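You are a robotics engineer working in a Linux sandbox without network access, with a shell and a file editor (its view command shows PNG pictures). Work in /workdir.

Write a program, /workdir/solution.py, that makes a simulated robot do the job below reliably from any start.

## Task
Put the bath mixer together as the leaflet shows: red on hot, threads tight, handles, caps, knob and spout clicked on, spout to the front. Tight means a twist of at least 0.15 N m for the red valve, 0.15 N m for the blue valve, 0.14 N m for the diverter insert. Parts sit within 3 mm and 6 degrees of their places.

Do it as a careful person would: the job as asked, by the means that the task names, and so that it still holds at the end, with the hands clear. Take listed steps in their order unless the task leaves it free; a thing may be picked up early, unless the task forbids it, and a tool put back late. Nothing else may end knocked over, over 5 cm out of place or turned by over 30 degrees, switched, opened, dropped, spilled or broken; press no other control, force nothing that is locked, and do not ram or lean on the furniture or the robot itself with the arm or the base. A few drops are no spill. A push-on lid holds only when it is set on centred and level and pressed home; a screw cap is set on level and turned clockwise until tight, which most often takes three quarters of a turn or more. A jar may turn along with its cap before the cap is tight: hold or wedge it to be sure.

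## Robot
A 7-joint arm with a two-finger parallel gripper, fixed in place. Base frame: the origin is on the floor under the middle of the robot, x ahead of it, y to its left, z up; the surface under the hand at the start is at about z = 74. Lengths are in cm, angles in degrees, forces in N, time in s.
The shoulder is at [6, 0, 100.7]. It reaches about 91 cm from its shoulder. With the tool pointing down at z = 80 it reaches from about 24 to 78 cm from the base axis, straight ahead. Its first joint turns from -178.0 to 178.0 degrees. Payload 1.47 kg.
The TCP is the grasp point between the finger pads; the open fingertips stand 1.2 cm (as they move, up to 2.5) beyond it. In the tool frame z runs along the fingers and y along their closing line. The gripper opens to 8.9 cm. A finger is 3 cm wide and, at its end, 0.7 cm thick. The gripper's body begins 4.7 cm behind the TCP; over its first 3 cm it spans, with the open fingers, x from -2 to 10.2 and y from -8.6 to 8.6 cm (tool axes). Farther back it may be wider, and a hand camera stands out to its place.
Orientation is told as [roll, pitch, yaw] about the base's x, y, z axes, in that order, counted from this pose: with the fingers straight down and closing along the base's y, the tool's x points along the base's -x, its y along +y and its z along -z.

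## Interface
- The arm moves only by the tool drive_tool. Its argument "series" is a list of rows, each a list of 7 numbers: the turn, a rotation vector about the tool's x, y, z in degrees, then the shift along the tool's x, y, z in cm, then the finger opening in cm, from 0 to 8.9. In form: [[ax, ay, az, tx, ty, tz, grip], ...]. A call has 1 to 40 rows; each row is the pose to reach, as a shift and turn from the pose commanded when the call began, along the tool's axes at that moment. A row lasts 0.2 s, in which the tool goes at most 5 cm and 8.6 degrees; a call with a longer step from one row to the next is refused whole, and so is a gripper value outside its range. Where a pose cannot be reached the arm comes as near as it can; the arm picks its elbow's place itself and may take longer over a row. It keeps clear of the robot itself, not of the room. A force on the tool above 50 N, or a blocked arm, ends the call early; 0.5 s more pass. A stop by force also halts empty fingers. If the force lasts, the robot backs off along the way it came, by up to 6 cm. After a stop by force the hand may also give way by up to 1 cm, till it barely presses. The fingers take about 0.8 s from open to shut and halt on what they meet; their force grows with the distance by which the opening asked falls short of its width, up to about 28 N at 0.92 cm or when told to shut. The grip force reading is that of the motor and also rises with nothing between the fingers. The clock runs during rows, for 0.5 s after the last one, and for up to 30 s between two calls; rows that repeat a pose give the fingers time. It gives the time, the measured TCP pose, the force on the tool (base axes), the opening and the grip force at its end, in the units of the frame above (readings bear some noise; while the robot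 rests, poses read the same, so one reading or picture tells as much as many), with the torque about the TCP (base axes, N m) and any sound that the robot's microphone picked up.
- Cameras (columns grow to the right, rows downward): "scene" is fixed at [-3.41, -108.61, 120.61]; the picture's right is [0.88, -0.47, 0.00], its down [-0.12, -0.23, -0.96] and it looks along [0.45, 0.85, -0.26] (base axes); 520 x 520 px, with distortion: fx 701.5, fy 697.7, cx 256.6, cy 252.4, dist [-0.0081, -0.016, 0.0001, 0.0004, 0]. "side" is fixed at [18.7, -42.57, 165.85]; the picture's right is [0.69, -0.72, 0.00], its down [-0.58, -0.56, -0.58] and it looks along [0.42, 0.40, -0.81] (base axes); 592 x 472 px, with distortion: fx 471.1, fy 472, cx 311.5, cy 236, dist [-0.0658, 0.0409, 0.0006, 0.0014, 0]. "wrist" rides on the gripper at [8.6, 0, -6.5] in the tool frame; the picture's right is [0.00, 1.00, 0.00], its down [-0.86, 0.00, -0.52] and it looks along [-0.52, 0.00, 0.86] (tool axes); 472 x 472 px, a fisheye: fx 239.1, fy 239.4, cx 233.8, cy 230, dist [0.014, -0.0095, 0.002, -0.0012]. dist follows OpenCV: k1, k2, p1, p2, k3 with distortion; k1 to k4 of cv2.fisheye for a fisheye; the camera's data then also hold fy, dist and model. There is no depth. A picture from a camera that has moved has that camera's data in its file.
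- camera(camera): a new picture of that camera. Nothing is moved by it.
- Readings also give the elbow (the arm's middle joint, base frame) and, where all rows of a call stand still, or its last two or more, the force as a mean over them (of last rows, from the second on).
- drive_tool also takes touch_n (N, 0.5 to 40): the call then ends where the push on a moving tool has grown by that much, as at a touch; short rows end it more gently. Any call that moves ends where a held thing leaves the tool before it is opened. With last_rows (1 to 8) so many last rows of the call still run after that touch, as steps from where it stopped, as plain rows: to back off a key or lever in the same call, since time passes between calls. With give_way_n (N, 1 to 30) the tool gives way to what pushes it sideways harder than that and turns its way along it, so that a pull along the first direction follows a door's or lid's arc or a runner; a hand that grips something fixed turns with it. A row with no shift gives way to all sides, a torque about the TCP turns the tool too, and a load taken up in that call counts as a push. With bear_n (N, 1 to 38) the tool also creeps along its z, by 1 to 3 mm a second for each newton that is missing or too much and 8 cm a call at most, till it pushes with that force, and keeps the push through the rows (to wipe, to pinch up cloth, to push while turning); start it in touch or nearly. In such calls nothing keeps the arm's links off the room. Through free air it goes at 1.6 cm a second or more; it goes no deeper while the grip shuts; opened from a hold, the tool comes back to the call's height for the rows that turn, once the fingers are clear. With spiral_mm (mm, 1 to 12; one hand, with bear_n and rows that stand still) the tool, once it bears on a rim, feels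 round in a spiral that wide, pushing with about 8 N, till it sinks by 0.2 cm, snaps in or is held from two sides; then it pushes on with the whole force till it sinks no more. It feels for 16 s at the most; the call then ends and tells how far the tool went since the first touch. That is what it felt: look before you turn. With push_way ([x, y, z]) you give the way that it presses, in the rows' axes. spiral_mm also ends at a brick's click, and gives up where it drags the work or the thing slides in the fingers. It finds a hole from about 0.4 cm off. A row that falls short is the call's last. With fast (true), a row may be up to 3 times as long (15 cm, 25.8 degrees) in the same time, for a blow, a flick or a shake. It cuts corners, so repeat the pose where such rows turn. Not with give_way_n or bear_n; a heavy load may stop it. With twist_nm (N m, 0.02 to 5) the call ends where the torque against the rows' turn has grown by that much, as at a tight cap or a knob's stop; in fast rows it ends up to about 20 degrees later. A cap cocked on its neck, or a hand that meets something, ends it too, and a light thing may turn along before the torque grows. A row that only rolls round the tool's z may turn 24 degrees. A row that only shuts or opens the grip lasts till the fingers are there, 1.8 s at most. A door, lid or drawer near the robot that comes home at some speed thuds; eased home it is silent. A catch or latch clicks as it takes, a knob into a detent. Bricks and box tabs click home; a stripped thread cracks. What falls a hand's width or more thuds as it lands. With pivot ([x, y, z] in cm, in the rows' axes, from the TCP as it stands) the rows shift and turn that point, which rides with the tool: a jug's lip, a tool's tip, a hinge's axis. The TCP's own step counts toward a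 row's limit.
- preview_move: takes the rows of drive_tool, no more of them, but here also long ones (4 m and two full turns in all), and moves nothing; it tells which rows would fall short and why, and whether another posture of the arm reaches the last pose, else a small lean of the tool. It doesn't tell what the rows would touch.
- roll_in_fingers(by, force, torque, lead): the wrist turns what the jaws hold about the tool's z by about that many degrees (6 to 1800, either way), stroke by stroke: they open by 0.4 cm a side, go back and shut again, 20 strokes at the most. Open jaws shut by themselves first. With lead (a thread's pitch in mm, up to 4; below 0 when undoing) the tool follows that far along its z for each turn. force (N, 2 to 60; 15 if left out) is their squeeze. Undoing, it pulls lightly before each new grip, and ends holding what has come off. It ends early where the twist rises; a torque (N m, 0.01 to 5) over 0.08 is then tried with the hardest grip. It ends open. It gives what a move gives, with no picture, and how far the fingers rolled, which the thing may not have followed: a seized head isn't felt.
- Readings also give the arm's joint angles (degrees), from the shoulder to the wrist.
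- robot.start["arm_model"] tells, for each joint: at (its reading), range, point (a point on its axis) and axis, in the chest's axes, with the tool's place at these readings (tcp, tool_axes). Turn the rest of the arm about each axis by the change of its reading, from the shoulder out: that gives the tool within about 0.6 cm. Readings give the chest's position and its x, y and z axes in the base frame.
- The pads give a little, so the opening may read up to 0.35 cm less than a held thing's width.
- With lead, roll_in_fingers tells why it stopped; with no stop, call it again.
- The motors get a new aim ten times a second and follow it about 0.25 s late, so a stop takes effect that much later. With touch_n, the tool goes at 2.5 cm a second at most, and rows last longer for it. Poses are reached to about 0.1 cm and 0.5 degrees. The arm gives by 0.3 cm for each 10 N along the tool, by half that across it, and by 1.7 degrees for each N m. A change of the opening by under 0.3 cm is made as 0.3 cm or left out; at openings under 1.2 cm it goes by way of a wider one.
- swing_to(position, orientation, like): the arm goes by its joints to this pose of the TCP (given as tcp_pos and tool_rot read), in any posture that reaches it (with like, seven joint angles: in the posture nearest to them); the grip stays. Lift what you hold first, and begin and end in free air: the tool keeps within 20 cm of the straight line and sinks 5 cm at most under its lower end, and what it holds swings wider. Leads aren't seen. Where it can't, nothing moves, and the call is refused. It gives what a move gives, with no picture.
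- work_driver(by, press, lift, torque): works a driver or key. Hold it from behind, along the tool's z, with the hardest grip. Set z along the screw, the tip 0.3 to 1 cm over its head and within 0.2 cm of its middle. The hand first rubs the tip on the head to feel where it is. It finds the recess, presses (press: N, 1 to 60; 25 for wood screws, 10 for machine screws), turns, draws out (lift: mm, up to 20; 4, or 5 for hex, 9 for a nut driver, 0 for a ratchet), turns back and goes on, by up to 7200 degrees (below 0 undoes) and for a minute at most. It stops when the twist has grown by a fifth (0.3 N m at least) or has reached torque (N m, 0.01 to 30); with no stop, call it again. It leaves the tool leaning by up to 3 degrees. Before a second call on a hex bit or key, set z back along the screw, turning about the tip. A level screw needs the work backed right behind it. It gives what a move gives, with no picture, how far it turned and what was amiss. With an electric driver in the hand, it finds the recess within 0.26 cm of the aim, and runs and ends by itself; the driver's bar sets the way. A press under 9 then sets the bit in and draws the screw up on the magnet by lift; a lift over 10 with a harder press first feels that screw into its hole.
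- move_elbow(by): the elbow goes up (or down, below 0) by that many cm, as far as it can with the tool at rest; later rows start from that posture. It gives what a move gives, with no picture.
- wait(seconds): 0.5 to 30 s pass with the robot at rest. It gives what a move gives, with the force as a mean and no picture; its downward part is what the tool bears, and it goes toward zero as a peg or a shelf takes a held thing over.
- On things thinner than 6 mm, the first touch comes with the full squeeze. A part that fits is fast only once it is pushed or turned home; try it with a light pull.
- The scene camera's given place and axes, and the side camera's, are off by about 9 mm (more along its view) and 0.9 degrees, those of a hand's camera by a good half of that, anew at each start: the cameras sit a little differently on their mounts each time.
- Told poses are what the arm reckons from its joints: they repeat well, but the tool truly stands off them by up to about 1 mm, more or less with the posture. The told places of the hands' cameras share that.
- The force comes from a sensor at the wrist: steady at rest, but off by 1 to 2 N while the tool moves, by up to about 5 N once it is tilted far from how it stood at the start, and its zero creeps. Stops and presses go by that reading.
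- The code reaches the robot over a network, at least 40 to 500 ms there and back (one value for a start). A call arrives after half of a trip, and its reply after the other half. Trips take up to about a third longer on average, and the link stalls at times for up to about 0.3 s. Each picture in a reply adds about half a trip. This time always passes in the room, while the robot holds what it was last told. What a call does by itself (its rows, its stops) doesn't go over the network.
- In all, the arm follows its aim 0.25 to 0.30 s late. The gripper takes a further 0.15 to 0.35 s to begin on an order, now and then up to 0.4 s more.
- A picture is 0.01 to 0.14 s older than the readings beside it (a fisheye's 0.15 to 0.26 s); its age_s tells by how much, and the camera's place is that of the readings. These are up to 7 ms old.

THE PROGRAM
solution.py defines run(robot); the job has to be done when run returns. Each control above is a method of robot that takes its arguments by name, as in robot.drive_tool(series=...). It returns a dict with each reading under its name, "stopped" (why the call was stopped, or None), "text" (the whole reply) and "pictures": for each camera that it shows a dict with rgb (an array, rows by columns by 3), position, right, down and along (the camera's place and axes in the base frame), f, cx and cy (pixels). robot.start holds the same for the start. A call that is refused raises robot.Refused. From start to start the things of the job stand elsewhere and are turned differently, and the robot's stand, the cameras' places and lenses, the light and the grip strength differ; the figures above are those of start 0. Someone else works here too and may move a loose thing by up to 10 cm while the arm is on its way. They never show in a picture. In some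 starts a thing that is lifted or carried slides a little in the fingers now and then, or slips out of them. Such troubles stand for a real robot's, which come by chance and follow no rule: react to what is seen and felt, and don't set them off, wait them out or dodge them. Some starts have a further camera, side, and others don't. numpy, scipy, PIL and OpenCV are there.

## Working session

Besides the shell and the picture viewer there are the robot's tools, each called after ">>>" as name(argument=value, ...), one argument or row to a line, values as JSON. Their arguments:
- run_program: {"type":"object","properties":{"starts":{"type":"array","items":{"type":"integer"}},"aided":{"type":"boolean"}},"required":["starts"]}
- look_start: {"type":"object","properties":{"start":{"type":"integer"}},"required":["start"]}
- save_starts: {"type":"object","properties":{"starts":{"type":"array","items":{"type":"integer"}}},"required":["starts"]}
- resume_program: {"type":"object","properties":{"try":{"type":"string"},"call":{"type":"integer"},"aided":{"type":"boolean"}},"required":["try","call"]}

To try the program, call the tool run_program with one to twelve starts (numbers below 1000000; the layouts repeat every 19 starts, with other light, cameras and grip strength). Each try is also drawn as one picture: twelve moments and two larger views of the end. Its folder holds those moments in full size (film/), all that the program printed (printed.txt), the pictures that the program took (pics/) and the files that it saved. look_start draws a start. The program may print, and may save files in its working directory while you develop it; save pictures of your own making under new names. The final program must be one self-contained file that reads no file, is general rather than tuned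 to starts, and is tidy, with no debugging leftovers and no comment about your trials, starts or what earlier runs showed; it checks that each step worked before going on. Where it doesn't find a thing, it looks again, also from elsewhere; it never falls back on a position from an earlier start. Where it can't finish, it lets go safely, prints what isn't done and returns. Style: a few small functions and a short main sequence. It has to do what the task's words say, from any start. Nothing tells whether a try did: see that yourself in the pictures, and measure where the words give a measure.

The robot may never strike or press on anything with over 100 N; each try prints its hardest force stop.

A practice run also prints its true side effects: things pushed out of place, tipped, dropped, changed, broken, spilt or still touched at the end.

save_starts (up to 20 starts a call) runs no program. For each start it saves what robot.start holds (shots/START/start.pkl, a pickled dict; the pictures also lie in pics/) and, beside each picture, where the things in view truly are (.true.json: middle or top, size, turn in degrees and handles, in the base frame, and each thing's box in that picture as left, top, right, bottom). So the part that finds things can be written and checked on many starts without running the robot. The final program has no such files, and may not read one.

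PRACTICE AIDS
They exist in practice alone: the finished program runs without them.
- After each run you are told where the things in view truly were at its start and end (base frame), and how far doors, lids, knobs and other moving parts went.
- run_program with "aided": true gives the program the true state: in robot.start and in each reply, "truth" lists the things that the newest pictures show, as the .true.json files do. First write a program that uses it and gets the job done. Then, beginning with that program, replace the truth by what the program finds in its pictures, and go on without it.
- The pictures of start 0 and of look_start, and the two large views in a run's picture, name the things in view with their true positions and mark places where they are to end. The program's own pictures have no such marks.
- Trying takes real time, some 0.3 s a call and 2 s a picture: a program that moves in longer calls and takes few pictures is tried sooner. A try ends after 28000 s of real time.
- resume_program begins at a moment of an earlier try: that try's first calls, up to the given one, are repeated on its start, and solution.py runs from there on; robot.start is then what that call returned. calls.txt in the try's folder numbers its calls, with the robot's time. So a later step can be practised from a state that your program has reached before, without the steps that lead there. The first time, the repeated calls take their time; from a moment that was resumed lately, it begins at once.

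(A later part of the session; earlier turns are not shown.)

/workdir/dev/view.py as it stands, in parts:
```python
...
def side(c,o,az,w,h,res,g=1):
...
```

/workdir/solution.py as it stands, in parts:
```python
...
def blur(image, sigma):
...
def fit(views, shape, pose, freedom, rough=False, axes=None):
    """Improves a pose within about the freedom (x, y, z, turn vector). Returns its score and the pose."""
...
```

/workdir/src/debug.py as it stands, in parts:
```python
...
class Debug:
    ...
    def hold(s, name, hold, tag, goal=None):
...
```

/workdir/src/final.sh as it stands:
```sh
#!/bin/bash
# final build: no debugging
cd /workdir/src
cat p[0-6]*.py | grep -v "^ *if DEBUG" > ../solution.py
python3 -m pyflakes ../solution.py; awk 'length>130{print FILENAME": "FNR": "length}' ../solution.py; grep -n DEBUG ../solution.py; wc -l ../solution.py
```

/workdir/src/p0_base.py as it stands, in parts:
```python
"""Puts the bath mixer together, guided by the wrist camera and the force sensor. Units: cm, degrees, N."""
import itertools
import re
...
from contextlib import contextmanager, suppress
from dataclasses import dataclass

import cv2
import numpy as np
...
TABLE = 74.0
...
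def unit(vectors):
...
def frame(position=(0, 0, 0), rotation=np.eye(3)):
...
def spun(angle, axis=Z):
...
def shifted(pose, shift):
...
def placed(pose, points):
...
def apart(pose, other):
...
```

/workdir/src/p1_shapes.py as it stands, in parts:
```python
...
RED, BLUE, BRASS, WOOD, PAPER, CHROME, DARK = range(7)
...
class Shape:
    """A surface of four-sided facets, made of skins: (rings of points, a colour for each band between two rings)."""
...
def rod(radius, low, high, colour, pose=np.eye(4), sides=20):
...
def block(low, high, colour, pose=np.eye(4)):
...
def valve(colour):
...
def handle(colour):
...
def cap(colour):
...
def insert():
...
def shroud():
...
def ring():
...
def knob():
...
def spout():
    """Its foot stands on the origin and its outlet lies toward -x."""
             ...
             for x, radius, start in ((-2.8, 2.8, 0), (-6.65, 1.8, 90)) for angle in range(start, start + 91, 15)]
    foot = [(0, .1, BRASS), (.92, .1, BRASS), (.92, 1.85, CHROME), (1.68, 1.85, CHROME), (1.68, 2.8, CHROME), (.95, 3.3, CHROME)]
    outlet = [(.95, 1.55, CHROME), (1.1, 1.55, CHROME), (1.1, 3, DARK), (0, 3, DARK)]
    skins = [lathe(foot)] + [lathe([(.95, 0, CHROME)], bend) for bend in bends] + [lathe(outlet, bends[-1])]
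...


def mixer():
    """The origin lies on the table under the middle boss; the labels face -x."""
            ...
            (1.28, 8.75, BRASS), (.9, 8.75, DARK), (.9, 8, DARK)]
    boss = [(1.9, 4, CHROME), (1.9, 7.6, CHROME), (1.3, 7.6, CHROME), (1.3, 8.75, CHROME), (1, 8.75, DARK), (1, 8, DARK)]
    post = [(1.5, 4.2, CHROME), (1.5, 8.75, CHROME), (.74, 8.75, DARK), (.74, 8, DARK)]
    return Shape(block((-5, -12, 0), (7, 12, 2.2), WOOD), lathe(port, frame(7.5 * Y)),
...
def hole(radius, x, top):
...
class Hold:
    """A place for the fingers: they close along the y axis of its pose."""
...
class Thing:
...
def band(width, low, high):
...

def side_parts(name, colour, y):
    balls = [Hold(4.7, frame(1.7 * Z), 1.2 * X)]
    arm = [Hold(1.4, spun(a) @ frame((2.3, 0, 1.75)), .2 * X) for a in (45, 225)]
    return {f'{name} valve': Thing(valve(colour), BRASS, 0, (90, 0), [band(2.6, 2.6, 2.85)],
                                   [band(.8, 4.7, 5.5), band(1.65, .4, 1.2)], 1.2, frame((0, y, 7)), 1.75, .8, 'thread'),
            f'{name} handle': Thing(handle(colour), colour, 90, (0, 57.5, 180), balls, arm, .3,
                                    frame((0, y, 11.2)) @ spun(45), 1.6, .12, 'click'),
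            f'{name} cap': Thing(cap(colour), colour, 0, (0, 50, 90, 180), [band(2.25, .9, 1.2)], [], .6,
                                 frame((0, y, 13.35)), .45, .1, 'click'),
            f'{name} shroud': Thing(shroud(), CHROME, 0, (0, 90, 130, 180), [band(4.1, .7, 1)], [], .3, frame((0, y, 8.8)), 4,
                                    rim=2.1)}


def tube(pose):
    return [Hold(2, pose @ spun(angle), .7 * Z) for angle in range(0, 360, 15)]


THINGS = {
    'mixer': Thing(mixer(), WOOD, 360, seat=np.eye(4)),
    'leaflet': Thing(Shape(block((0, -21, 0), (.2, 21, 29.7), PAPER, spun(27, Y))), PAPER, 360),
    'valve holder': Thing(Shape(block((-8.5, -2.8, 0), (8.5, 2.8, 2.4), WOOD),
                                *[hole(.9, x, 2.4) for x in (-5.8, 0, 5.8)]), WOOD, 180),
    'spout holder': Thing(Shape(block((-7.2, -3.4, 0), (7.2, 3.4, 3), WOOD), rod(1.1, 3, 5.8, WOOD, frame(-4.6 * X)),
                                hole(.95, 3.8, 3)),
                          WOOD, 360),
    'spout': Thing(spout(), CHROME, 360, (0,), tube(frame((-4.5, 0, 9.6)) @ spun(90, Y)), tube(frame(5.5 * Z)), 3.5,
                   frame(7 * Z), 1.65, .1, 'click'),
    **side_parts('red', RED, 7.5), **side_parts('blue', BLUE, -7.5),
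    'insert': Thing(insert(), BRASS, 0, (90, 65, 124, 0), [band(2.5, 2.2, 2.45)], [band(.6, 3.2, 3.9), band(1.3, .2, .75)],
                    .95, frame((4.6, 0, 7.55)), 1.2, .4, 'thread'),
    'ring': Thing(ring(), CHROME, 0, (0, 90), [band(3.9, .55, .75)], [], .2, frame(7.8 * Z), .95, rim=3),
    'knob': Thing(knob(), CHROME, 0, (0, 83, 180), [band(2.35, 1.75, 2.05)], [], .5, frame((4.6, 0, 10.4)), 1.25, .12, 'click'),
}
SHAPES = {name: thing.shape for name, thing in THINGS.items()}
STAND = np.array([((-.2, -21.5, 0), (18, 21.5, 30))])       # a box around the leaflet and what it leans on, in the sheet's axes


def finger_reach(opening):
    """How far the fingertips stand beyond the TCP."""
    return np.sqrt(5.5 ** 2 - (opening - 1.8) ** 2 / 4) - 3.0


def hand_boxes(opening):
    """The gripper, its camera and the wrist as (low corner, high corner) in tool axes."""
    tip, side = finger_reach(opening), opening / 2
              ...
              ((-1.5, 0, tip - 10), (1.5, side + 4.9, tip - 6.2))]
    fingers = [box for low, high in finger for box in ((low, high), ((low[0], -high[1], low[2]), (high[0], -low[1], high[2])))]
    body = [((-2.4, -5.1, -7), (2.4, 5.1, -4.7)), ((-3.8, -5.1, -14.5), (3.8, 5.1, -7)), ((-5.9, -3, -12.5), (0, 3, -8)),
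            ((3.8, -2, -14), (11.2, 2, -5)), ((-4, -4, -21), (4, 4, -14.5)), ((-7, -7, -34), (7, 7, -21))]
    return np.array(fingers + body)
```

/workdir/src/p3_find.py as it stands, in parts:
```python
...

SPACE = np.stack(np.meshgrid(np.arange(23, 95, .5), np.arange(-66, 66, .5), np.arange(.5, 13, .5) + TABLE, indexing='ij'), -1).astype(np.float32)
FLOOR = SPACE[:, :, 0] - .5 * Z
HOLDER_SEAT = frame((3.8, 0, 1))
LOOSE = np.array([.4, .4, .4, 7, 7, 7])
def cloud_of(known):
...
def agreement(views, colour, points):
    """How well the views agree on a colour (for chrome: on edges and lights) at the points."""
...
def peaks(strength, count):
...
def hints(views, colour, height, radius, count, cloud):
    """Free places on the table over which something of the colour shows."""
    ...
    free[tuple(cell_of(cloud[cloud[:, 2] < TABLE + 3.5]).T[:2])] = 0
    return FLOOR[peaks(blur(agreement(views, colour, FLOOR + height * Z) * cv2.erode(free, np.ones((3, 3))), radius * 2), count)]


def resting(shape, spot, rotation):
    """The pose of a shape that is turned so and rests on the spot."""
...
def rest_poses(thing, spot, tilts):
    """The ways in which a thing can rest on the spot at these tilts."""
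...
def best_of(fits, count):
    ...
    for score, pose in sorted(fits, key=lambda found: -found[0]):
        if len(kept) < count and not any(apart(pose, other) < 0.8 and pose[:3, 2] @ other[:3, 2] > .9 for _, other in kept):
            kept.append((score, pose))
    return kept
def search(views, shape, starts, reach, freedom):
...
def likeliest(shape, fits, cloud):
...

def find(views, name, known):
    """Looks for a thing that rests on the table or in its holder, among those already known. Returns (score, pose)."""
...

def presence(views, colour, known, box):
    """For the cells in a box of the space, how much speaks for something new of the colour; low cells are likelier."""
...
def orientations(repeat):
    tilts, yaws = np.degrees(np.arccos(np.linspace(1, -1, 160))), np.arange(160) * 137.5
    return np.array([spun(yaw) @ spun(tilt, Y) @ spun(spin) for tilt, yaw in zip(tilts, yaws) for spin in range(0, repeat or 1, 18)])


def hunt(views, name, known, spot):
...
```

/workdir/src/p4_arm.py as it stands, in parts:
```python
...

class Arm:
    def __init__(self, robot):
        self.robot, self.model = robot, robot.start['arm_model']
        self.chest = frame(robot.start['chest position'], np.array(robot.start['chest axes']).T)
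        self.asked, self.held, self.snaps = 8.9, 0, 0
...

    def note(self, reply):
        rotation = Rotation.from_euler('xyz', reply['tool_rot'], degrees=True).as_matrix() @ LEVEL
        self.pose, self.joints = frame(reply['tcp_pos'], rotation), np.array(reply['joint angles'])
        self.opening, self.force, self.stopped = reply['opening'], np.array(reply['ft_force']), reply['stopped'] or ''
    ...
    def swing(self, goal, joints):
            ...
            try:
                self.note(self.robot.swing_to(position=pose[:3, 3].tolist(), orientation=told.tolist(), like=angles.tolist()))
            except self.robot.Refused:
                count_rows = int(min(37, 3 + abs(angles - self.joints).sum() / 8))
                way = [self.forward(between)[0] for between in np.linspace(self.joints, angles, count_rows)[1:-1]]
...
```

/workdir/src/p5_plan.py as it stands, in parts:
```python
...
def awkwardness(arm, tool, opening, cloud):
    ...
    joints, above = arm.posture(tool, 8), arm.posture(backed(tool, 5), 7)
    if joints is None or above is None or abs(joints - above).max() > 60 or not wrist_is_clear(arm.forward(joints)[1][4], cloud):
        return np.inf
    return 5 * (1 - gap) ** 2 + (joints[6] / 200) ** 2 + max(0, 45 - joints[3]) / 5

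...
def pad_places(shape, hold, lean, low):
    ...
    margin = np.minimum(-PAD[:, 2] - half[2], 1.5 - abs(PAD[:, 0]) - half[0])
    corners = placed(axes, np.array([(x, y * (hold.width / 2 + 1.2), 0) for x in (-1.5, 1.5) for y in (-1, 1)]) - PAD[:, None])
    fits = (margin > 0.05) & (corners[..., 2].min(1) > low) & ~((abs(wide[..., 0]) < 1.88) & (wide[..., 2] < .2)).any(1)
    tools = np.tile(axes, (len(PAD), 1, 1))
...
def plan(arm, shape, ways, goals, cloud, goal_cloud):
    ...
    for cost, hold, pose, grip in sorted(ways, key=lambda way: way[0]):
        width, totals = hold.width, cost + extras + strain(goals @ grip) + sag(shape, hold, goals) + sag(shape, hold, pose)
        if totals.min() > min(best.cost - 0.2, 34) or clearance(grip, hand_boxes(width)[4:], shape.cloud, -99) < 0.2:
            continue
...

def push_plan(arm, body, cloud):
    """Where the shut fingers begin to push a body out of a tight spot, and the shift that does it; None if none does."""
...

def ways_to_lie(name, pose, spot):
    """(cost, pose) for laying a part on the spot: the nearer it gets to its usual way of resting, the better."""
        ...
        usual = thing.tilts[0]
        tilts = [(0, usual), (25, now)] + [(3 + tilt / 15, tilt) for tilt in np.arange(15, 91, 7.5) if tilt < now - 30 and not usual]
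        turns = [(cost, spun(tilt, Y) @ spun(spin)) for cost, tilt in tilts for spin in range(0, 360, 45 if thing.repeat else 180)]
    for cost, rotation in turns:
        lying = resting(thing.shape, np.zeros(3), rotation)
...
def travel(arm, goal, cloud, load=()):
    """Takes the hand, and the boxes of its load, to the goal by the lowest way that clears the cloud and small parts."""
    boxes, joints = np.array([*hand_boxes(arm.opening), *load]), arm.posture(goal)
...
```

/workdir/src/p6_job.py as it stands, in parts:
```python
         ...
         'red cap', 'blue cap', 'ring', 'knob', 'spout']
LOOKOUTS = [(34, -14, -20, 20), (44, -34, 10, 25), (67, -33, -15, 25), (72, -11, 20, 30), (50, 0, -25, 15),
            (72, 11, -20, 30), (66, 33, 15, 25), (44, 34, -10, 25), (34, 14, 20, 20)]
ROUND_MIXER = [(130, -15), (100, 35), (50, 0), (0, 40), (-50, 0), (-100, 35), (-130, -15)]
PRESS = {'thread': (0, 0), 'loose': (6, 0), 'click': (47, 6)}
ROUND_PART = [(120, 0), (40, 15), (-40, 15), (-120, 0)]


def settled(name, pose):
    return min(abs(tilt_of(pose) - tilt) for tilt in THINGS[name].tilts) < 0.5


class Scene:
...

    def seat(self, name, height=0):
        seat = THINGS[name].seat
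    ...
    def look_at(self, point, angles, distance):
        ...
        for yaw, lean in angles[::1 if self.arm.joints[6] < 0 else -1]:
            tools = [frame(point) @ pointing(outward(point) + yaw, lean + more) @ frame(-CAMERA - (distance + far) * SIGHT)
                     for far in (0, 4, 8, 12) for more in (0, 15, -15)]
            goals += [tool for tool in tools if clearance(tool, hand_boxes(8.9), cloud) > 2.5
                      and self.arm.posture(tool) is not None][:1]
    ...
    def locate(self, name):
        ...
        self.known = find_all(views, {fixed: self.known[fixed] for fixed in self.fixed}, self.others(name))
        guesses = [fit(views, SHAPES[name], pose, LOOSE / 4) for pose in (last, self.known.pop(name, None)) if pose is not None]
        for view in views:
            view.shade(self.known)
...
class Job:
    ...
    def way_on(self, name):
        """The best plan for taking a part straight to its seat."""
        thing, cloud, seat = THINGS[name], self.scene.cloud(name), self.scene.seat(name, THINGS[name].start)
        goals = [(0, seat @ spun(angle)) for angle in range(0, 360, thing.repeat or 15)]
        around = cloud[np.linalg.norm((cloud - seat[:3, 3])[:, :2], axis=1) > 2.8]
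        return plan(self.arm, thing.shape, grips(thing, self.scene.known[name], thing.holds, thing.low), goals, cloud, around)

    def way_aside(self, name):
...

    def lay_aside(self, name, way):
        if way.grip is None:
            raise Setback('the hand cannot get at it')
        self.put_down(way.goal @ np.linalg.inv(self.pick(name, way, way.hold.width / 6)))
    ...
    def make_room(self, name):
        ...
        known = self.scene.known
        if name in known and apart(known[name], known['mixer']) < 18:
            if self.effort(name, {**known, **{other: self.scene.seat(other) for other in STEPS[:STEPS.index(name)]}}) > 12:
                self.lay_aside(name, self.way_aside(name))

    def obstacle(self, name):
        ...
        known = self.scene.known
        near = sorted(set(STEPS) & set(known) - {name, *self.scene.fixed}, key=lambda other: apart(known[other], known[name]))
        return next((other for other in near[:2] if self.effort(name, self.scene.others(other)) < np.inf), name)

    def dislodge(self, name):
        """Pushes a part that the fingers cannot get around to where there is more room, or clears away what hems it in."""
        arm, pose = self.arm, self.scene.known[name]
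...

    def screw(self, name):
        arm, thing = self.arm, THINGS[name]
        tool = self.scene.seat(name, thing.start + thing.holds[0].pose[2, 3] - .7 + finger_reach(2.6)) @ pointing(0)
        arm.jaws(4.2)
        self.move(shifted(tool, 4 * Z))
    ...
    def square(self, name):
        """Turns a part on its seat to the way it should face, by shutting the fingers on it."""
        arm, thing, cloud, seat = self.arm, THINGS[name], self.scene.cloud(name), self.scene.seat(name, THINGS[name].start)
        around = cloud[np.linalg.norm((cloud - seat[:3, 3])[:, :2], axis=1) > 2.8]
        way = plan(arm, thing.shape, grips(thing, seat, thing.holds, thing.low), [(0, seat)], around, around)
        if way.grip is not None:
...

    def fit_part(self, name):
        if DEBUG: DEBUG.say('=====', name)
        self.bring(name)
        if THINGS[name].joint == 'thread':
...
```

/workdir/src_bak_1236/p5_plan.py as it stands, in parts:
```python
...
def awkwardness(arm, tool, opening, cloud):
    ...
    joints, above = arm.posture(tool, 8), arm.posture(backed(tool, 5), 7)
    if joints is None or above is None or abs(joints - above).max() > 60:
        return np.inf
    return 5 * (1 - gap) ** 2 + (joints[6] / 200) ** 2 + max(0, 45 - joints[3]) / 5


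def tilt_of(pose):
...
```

```bash
cd /workdir/src; cp -r ../src ../src_bak_pretidy; python3 - <<'E'
def sub(f,a,b):
    s=open(f).read(); assert s.count(a)==1,(f,a,s.count(a)); open(f,'w').write(s.replace(a,b))
f='p0_base.py'
sub(f,'''"""Puts the bath mixer together, guided by the wrist camera and the force sensor. Units: cm, degrees, N."""
''','''"""Puts the bath mixer together, guided by the wrist camera, the force sensor and the microphone.

Every thing on the table has a shape, which is fitted to wrist pictures to find its pose. Grips and ways are planned
around these shapes. The parts go on in the leaflet's order, and each is checked by twist, height and click before the
next. After a setback the part is looked for anew. Units: cm, degrees, N; a pose is a 4 x 4 matrix.
"""
''')
f='p1_shapes.py'
sub(f,'''(1.68, 2.8, CHROME), (.95, 3.3, CHROME)]''','''(1.68, 2.8, CHROME),
            (.95, 3.3, CHROME)]''')
sub(f,'''(1.3, 8.75, CHROME), (1, 8.75, DARK), (1, 8, DARK)]''','''(1.3, 8.75, CHROME), (1, 8.75, DARK),
            (1, 8, DARK)]''')
s=open(f).read()
i=s.index('def side_parts('); j=s.index('def tube(')
s=s[:i]+'''def side_parts(name, colour, y):
    """The parts of the hot or the cold side."""
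    balls = [Hold(4.7, frame(1.7 * Z), 1.2 * X)]
    arm = [Hold(1.4, spun(a) @ frame((2.3, 0, 1.75)), .2 * X) for a in (45, 225)]
    return {
        f'{name} valve': Thing(valve(colour), BRASS, tilts=(90, 0), holds=[band(2.6, 2.6, 2.85)],
                               grabs=[band(.8, 4.7, 5.5), band(1.65, .4, 1.2)], low=1.2,
                               seat=frame((0, y, 7)), entry=1.75, start=.8, joint='thread'),
        f'{name} handle': Thing(handle(colour), colour, repeat=90, tilts=(0, 57.5, 180), holds=balls, grabs=arm, low=.3,
                                seat=frame((0, y, 11.2)) @ spun(45), entry=1.6, start=.12, joint='click'),
        f'{name} cap': Thing(cap(colour), colour, tilts=(0, 50, 90, 180), holds=[band(2.25, .9, 1.2)], low=.6,
                             seat=frame((0, y, 13.35)), entry=.45, start=.1, joint='click'),
        f'{name} shroud': Thing(shroud(), CHROME, tilts=(0, 90, 130, 180), holds=[band(4.1, .7, 1)], low=.3,
                                seat=frame((0, y, 8.8)), entry=4, rim=2.1),
    }


'''+s[j:]
i=s.index('THINGS = {'); j=s.index('def finger_reach(')
s=s[:i]+'''THINGS = {
    'mixer': Thing(mixer(), WOOD, repeat=360, seat=np.eye(4)),
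    'leaflet': Thing(Shape(block((0, -21, 0), (.2, 21, 29.7), PAPER, spun(27, Y))), PAPER, repeat=360),
    'valve holder': Thing(Shape(block((-8.5, -2.8, 0), (8.5, 2.8, 2.4), WOOD),
                                *[hole(.9, x, 2.4) for x in (-5.8, 0, 5.8)]), WOOD, repeat=180),
    'spout holder': Thing(Shape(block((-7.2, -3.4, 0), (7.2, 3.4, 3), WOOD), rod(1.1, 3, 5.8, WOOD, frame(-4.6 * X)),
                                hole(.95, 3.8, 3)), WOOD, repeat=360),
    'spout': Thing(spout(), CHROME, repeat=360, holds=tube(frame((-4.5, 0, 9.6)) @ spun(90, Y)),
                   grabs=tube(frame(5.5 * Z)), low=3.5, seat=frame(7 * Z), entry=1.65, start=.1, joint='click'),
    **side_parts('red', RED, 7.5),
    **side_parts('blue', BLUE, -7.5),
    'insert': Thing(insert(), BRASS, tilts=(90, 65, 124, 0), holds=[band(2.5, 2.2, 2.45)],
                    grabs=[band(.6, 3.2, 3.9), band(1.3, .2, .75)], low=.95,
                    seat=frame((4.6, 0, 7.55)), entry=1.2, start=.4, joint='thread'),
    'ring': Thing(ring(), CHROME, tilts=(0, 90), holds=[band(3.9, .55, .75)], low=.2,
                  seat=frame(7.8 * Z), entry=.95, rim=3),
    'knob': Thing(knob(), CHROME, tilts=(0, 83, 180), holds=[band(2.35, 1.75, 2.05)], low=.5,
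                  seat=frame((4.6, 0, 10.4)), entry=1.25, start=.12, joint='click'),
}
SHAPES = {name: thing.shape for name, thing in THINGS.items()}
STAND = np.array([((-.2, -21.5, 0), (18, 21.5, 30))])       # a box around the leaflet and its stand, in the sheet's axes


'''.replace("       # a box around the leaflet and its stand, in the sheet's axes","   # a box around the leaflet and its stand, in the sheet's axes")+s[j:]
open(f,'w').write(s)
sub(f,'''    fingers = [box for low, high in finger for box in ((low, high), ((low[0], -high[1], low[2]), (high[0], -low[1], high[2])))]
    body = [((-2.4, -5.1, -7), (2.4, 5.1, -4.7)), ((-3.8, -5.1, -14.5), (3.8, 5.1, -7)), ((-5.9, -3, -12.5), (0, 3, -8)),
            ((3.8, -2, -14), (11.2, 2, -5)), ((-4, -4, -21), (4, 4, -14.5)), ((-7, -7, -34), (7, 7, -21))]
''','''    fingers = [np.sort(np.multiply(box, (1, mirror, 1)), 0) for box in finger for mirror in (1, -1)]
    body = [((-2.4, -5.1, -7), (2.4, 5.1, -4.7)), ((-3.8, -5.1, -14.5), (3.8, 5.1, -7)),
            ((-5.9, -3, -12.5), (0, 3, -8)), ((3.8, -2, -14), (11.2, 2, -5)),
            ((-4, -4, -21), (4, 4, -14.5)), ((-7, -7, -34), (7, 7, -21))]
''')
sub(f,'def finger_reach(','def finger_reach(')
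sub(f,'def hand_boxes(opening):','@cache\ndef hand_boxes(opening):')
sub('p0_base.py','from dataclasses import dataclass\n','from dataclasses import dataclass\nfrom functools import cache\n')
f='p3_find.py'
sub(f,'''np.arange(.5, 13, .5) + TABLE, indexing='ij'), -1).astype(np.float32)''','''np.arange(.5, 13, .5) + TABLE,
                             indexing='ij'), -1).astype(np.float32)''')
sub(f,'''    return FLOOR[peaks(blur(agreement(views, colour, FLOOR + height * Z) * cv2.erode(free, np.ones((3, 3))), radius * 2), count)]
''','''    strength = agreement(views, colour, FLOOR + height * Z) * cv2.erode(free, np.ones((3, 3)))
    return FLOOR[peaks(blur(strength, radius * 2), count)]
''')
sub(f,'''        if len(kept) < count and not any(apart(pose, other) < 0.8 and pose[:3, 2] @ other[:3, 2] > .9 for _, other in kept):
''','''        copies = (apart(pose, other) < 0.8 and pose[:3, 2] @ other[:3, 2] > .9 for _, other in kept)
        if len(kept) < count and not any(copies):
''')
s=open(f).read()
i=s.index('def find(views, name, known):'); j=s.index('def presence(')
s=s[:i]+'''def find_mixer(views, known):
    spots = hints(views, WOOD, 2.2, 4, 3, cloud_of(known))
    starts = [resting(SHAPES['mixer'], spot, spun(yaw)) for spot in spots for yaw in range(-30, 31, 6)]
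    return search(views, SHAPES['mixer'], starts, 10, [.5, .5, 0, 0, 0, 3])


def find_leaflet(views):
    """The leaflet stands at the back of the table and faces the robot."""
    starts = [frame((82, 0, TABLE)) @ spun(yaw) for yaw in range(-25, 26, 5)]
    return search(views, SHAPES['leaflet'], starts, 20, [.5, .5, 0, 0, 0, 3])


def find_spout(views, known):
    """The spout stands in its holder, or else has toppled near it."""
    if 'spout holder' not in known:
        return []
    holder, shape = known['spout holder'], SHAPES['spout']
    found = search(views, shape, [holder @ spun(yaw) @ HOLDER_SEAT for yaw in (0, 180)], .4, [.5, .5, 0, 0, 0, 3])
    if likeliest(shape, found, cloud_of(known))[0] < 0.5:
        found += hunt(views, 'spout', known, placed(holder, 4 * Z))
    return found


def find_resting(views, thing, known):
    """Fits for a thing that rests on the table, wherever its colour shows."""
    shape, cloud, size = thing.shape, cloud_of(known), np.ptp(thing.shape.cloud, axis=0)
    spots = hints(views, thing.colour, 1.2 if thing.tilts[0] else size[2] * .7, min(size[:2]) / 3,
                  10 if thing.colour == CHROME else 5, cloud)
    starts = [pose for spot in spots for pose in rest_poses(thing, spot, thing.tilts[:1])]
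    freedom = [.5, .5, 0, 0, 0, 8 * (len(starts) > len(spots))]
    found = search(views, shape, starts, 4 if thing.colour == WOOD else 1.6, freedom)
    if found and thing.tilts[1:]:
        found += other_rests(views, thing, likeliest(shape, found, cloud)[1], thing.tilts[1:], cloud, 0.05)
    return found


def find(views, name, known):
    """Looks for a thing among those already known. Returns (score, pose)."""
    if name == 'mixer':
        found = find_mixer(views, known)
    elif name == 'leaflet':
        found = find_leaflet(views)
    elif name == 'spout':
        found = find_spout(views, known)
    else:
        found = find_resting(views, THINGS[name], known)
    return likeliest(SHAPES[name], found, cloud_of(known))


'''+s[j:]
open(f,'w').write(s)
sub(f,'''    return np.array([spun(yaw) @ spun(tilt, Y) @ spun(spin) for tilt, yaw in zip(tilts, yaws) for spin in range(0, repeat or 1, 18)])
''','''    spins = range(0, repeat or 1, 18)
    return np.array([spun(yaw) @ spun(tilt, Y) @ spun(spin) for tilt, yaw in zip(tilts, yaws) for spin in spins])
''')
f='p4_arm.py'
sub(f,'''                self.note(self.robot.swing_to(position=pose[:3, 3].tolist(), orientation=told.tolist(), like=angles.tolist()))
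''','''                self.note(self.robot.swing_to(position=pose[:3, 3].tolist(), orientation=told.tolist(),
                                              like=angles.tolist()))
''')
sub(f,'''class Arm:
''','''class Arm:
    """The robot's controls, with its latest readings."""

''')
sub(f,'''    def note(self, reply):
''','''    def note(self, reply):
        """Takes in a reply, and raises a setback if the held part is gone."""
''')
f='p5_plan.py'
sub(f,'''    if joints is None or above is None or abs(joints - above).max() > 60 or not wrist_is_clear(arm.forward(joints)[1][4], cloud):
        return np.inf
''','''    if joints is None or above is None or abs(joints - above).max() > 60:
        return np.inf
    if not wrist_is_clear(arm.forward(joints)[1][4], cloud):
        return np.inf
''')
sub(f,'''    corners = placed(axes, np.array([(x, y * (hold.width / 2 + 1.2), 0) for x in (-1.5, 1.5) for y in (-1, 1)]) - PAD[:, None])
''','''    corners = np.array([(x, y * (hold.width / 2 + 1.2), 0) for x in (-1.5, 1.5) for y in (-1, 1)])
    corners = placed(axes, corners - PAD[:, None])
''')
sub(f,'''        width, totals = hold.width, cost + extras + strain(goals @ grip) + sag(shape, hold, goals) + sag(shape, hold, pose)
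''','''        width = hold.width
        totals = cost + extras + strain(goals @ grip) + sag(shape, hold, goals) + sag(shape, hold, pose)
''')
s=open(f).read()
i=s.index('def push_plan('); j=s.index('def ways_to_lie(')
s=s[:i]+'''def behind(hand, body, ahead, aside):
    """The pose of the shut hand just behind a body and just off its ground, ready to push it ahead."""
    tips, middle = placed(hand, hand_boxes(0)[:2, CORNERS, [0, 1, 2]]), body.mean(0) * (X + Y)
    back, height = (tips @ ahead).max() - ((body - middle) @ ahead).min(), body[:, 2].min() - tips[..., 2].min()
    return shifted(hand, middle - (back + .5) * ahead + aside * np.cross(Z, ahead) + (height + .35) * Z)


def push_plan(arm, body, cloud):
    """The tool's pose and the shift that push a body out of a tight spot, or None."""
    hands = np.array([pointing(yaw, lean) @ spun(roll, X) @ frame(-finger_reach(0) * Z)
                      for yaw in range(0, 360, 15) for lean in range(-45, 46, 15) for roll in (-15, 0, 15)])
    around = np.vstack([cloud, body])
    near = around[np.linalg.norm(around - body.mean(0), axis=1) < 9][::2]
    ways = [(cost + extra + 2 * max(0, hand[:3, 2] @ unit(shift)) + 2 * abs(aside), shift, hand, aside)
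            for cost, shift in slides(body, cloud)
            for extra, hand in zip(strain(hands), hands) for aside in (0, -.7, .7)]
    for _, shift, hand, aside in sorted(ways, key=lambda way: way[0]):
        start = behind(hand, body, unit(shift), aside)
        if clearance(start, hand_boxes(0)[:8], near) > .15 and awkwardness(arm, start, 0, around) < np.inf:
            if all(awkwardness(arm, shifted(start, share * shift), 0, cloud) < np.inf for share in (1, .66, .33)):
                return start, shift
    return None


'''+s[j:]
open(f,'w').write(s)
sub(f,'''        tilts = [(0, usual), (25, now)] + [(3 + tilt / 15, tilt) for tilt in np.arange(15, 91, 7.5) if tilt < now - 30 and not usual]
        turns = [(cost, spun(tilt, Y) @ spun(spin)) for cost, tilt in tilts for spin in range(0, 360, 45 if thing.repeat else 180)]
''','''        partly = [(3 + tilt / 15, tilt) for tilt in np.arange(15, 91, 7.5) if tilt < now - 30 and not usual]
        turns = [(cost, spun(tilt, Y) @ spun(spin)) for cost, tilt in [(0, usual), (25, now), *partly]
                 for spin in range(0, 360, 45 if thing.repeat else 180)]
''')
sub(f,'''    """Takes the hand, and the boxes of its load, to the goal by the lowest way that clears the cloud and small parts."""''',
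'''    """Takes the hand and the boxes of its load to the goal, by the lowest way that clears the cloud and small parts."""''')
f='p6_job.py'
sub(f,'''            tools = [frame(point) @ pointing(outward(point) + yaw, lean + more) @ frame(-CAMERA - (distance + far) * SIGHT)
                     for far in (0, 4, 8, 12) for more in (0, 15, -15)]
''','''            tools = [frame(point) @ pointing(outward(point) + yaw, lean + more) @ frame(-CAMERA - far * SIGHT)
                     for far in distance + np.arange(0, 13, 4) for more in (0, 15, -15)]
''')
sub(f,'''        guesses = [fit(views, SHAPES[name], pose, LOOSE / 4) for pose in (last, self.known.pop(name, None)) if pose is not None]
''','''        poses = [pose for pose in (last, self.known.pop(name, None)) if pose is not None]
        guesses = [fit(views, SHAPES[name], pose, LOOSE / 4) for pose in poses]
''')
sub(f,'''    def seat(self, name, height=0):''','''    def beside_seat(self, name):
        """The cloud without a part and without what it sits on."""
        cloud = self.cloud(name)
        return cloud[np.linalg.norm((cloud - self.seat(name)[:3, 3])[:, :2], axis=1) > 2.8]

    def seat(self, name, height=0):''')
sub(f,'''        thing, cloud, seat = THINGS[name], self.scene.cloud(name), self.scene.seat(name, THINGS[name].start)
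        goals = [(0, seat @ spun(angle)) for angle in range(0, 360, thing.repeat or 15)]
        around = cloud[np.linalg.norm((cloud - seat[:3, 3])[:, :2], axis=1) > 2.8]
        return plan(self.arm, thing.shape, grips(thing, self.scene.known[name], thing.holds, thing.low), goals, cloud, around)
''','''        thing, scene = THINGS[name], self.scene
        goals = [(0, scene.seat(name, thing.start) @ spun(angle)) for angle in range(0, 360, thing.repeat or 15)]
        ways = grips(thing, scene.known[name], thing.holds, thing.low)
        return plan(self.arm, thing.shape, ways, goals, scene.cloud(name), scene.beside_seat(name))
''')
sub(f,'''        if name in known and apart(known[name], known['mixer']) < 18:
            if self.effort(name, {**known, **{other: self.scene.seat(other) for other in STEPS[:STEPS.index(name)]}}) > 12:
                self.lay_aside(name, self.way_aside(name))
''','''        later = {**known, **{other: self.scene.seat(other) for other in STEPS[:STEPS.index(name)]}}
        if name in known and apart(known[name], known['mixer']) < 18 and self.effort(name, later) > 12:
            self.lay_aside(name, self.way_aside(name))
''')
sub(f,'''        near = sorted(set(STEPS) & set(known) - {name, *self.scene.fixed}, key=lambda other: apart(known[other], known[name]))
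        return next((other for other in near[:2] if''','''        loose = [other for other in STEPS if other in known and other not in (name, *self.scene.fixed)]
        near = sorted(loose, key=lambda other: apart(known[other], known[name]))
        return next((other for other in near[:2] if''')
sub(f,'''        """Pushes a part that the fingers cannot get around to where there is more room, or clears away what hems it in."""''',
'''        """Pushes a part that the fingers cannot get around into the open, or clears away what hems it in."""''')
sub(f,'''        arm, thing, cloud, seat = self.arm, THINGS[name], self.scene.cloud(name), self.scene.seat(name, THINGS[name].start)
        around = cloud[np.linalg.norm((cloud - seat[:3, 3])[:, :2], axis=1) > 2.8]
''','''        arm, thing = self.arm, THINGS[name]
        seat, around = self.scene.seat(name, thing.start), self.scene.beside_seat(name)
''')
sub(f,'''    def screw(self, name):
''','''    def screw(self, name):
        """Rolls a threaded part in from above until the twist has risen to twice what is asked."""
''')
sub(f,'''    def lay_aside(self, name, way):
''','''    def lay_aside(self, name, way):
        """Moves a part to another place on the table and looks at how it has come to rest."""
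''')
sub(f,'''    def fit_part(self, name):
''','''    def fit_part(self, name):
        """One step of the leaflet."""
''')
sub(f,'''PRESS = {'thread': (0, 0), 'loose': (6, 0), 'click': (47, 6)}
ROUND_PART = [(120, 0), (40, 15), (-40, 15), (-120, 0)]
''','''ROUND_PART = [(120, 0), (40, 15), (-40, 15), (-120, 0)]
PRESS = {'thread': (0, 0), 'loose': (6, 0), 'click': (47, 6)}       # the most force, and how often to rock under it
''')
sub(f,'''LOOKOUTS = [(34''','''# Where the hand goes to look: (x, y, yaw, lean) over the table, and (yaw, lean) around a thing.
LOOKOUTS = [(34''')
sub(f,'''def settled(name, pose):
''','''def settled(name, pose):
    """Whether a part lies in one of the ways in which it rests on level ground."""
''')
E
./final.sh 2>/dev/null; awk 'length>120{print FNR": "$0}' ../solution.py; python3 ../dev/unused.py; cat ../dev/reg.py
```

```text
1503 ../solution.py
unused def run
unused def __init__
unused def __init__
unused def __init__
unused def __init__
unused def __init__
from ov import *
L=lambda d,i: pickle.load(open('/workdir/runs/%s/v%03d.pkl'%(d,i),'rb'))
class D:
    def __getattr__(s,k): return lambda *a,**k: None
    def found(s,name,score,pose,**k): S[name]=score
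DEBUG_=D()
import ov; ov.DEBUG=DEBUG_; ov.print=lambda *a: None
for d in sys.argv[1:]:
    S={}; t=time.time(); V=[mk(L(d,i)) for i in range(16)]; T=truths(V)
    m=calibrate(V[:9]); known=find_all([v.develop(m) for v in V[:9]],{},{},['mixer','leaflet'])
    m=calibrate(V); V=[v.develop(m) for v in V]
    mixer=fit(V[9:],SHAPES['mixer'],known['mixer'],[.3,.3,0,0,0,1])[1]; known=find_all(V,{'mixer':mixer},{})
    out=[]
    for n in THINGS:
        if n not in known: out.append('MISSING '+n); continue
        if n=='mixer': continue
        c=placed(known[n],SHAPES[n].middle)+(n=='spout')*.2*known[n][:3,2]+(n=='leaflet')*2.65*known[n][:3,0]; k=[x for x in T if kind(x)==(n if 'shroud' not in n else 'shroud')]
        if not k: continue
        e=min(np.linalg.norm(c-x['centre']) for x in k)
        if e>.27 or S[n]<.5 or n=='spout': out.append('%s s%.2f e%.2f'%(n,S[n],e))
    __builtins__.print(d,int(d.split('t')[-1])%19,'%.0fs'%(time.time()-t),' | '.join(out),flush=True)
```

```bash
cd /workdir; ls; wc -l solution.py; ls dev src
```

```text
dev
lg.sh
pics
runs
shots
show.py
solution.py
src
src_bak_1236
src_bak_pretidy
start0
1503 solution.py
dev:
W
arm.py
base.py
cal0.py
cov.py
e1.py
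e10.py
e11.py
e12.py
e2.py
e3.py
e4.py
e5.py
e6.py
e7.py
e8.py
e9.py
edge.py
errs.py
ex.py
fmt.sh
g76.py
kin.py
lay.py
look1.py
look2.py
look3.py
m2.py
meas.py
mkW.py
mkres.py
mock.py
odd.py
ov.py
reg.py
shift.py
slides.py
t1.py
t10.py
t11.py
t12.py
t13.py
t14.py
t15.py
t2.py
t3.py
t4.py
t5.py
t6.py
t7.py
t8.py
t9.py
top.py
truth.py
unused.py
view.py
wr.py
x1.py

src:
build.sh
debug.py
final.sh
p0_base.py
p1_shapes.py
p2_see.py
p3_find.py
p4_arm.py
p5_plan.py
p6_job.py
```

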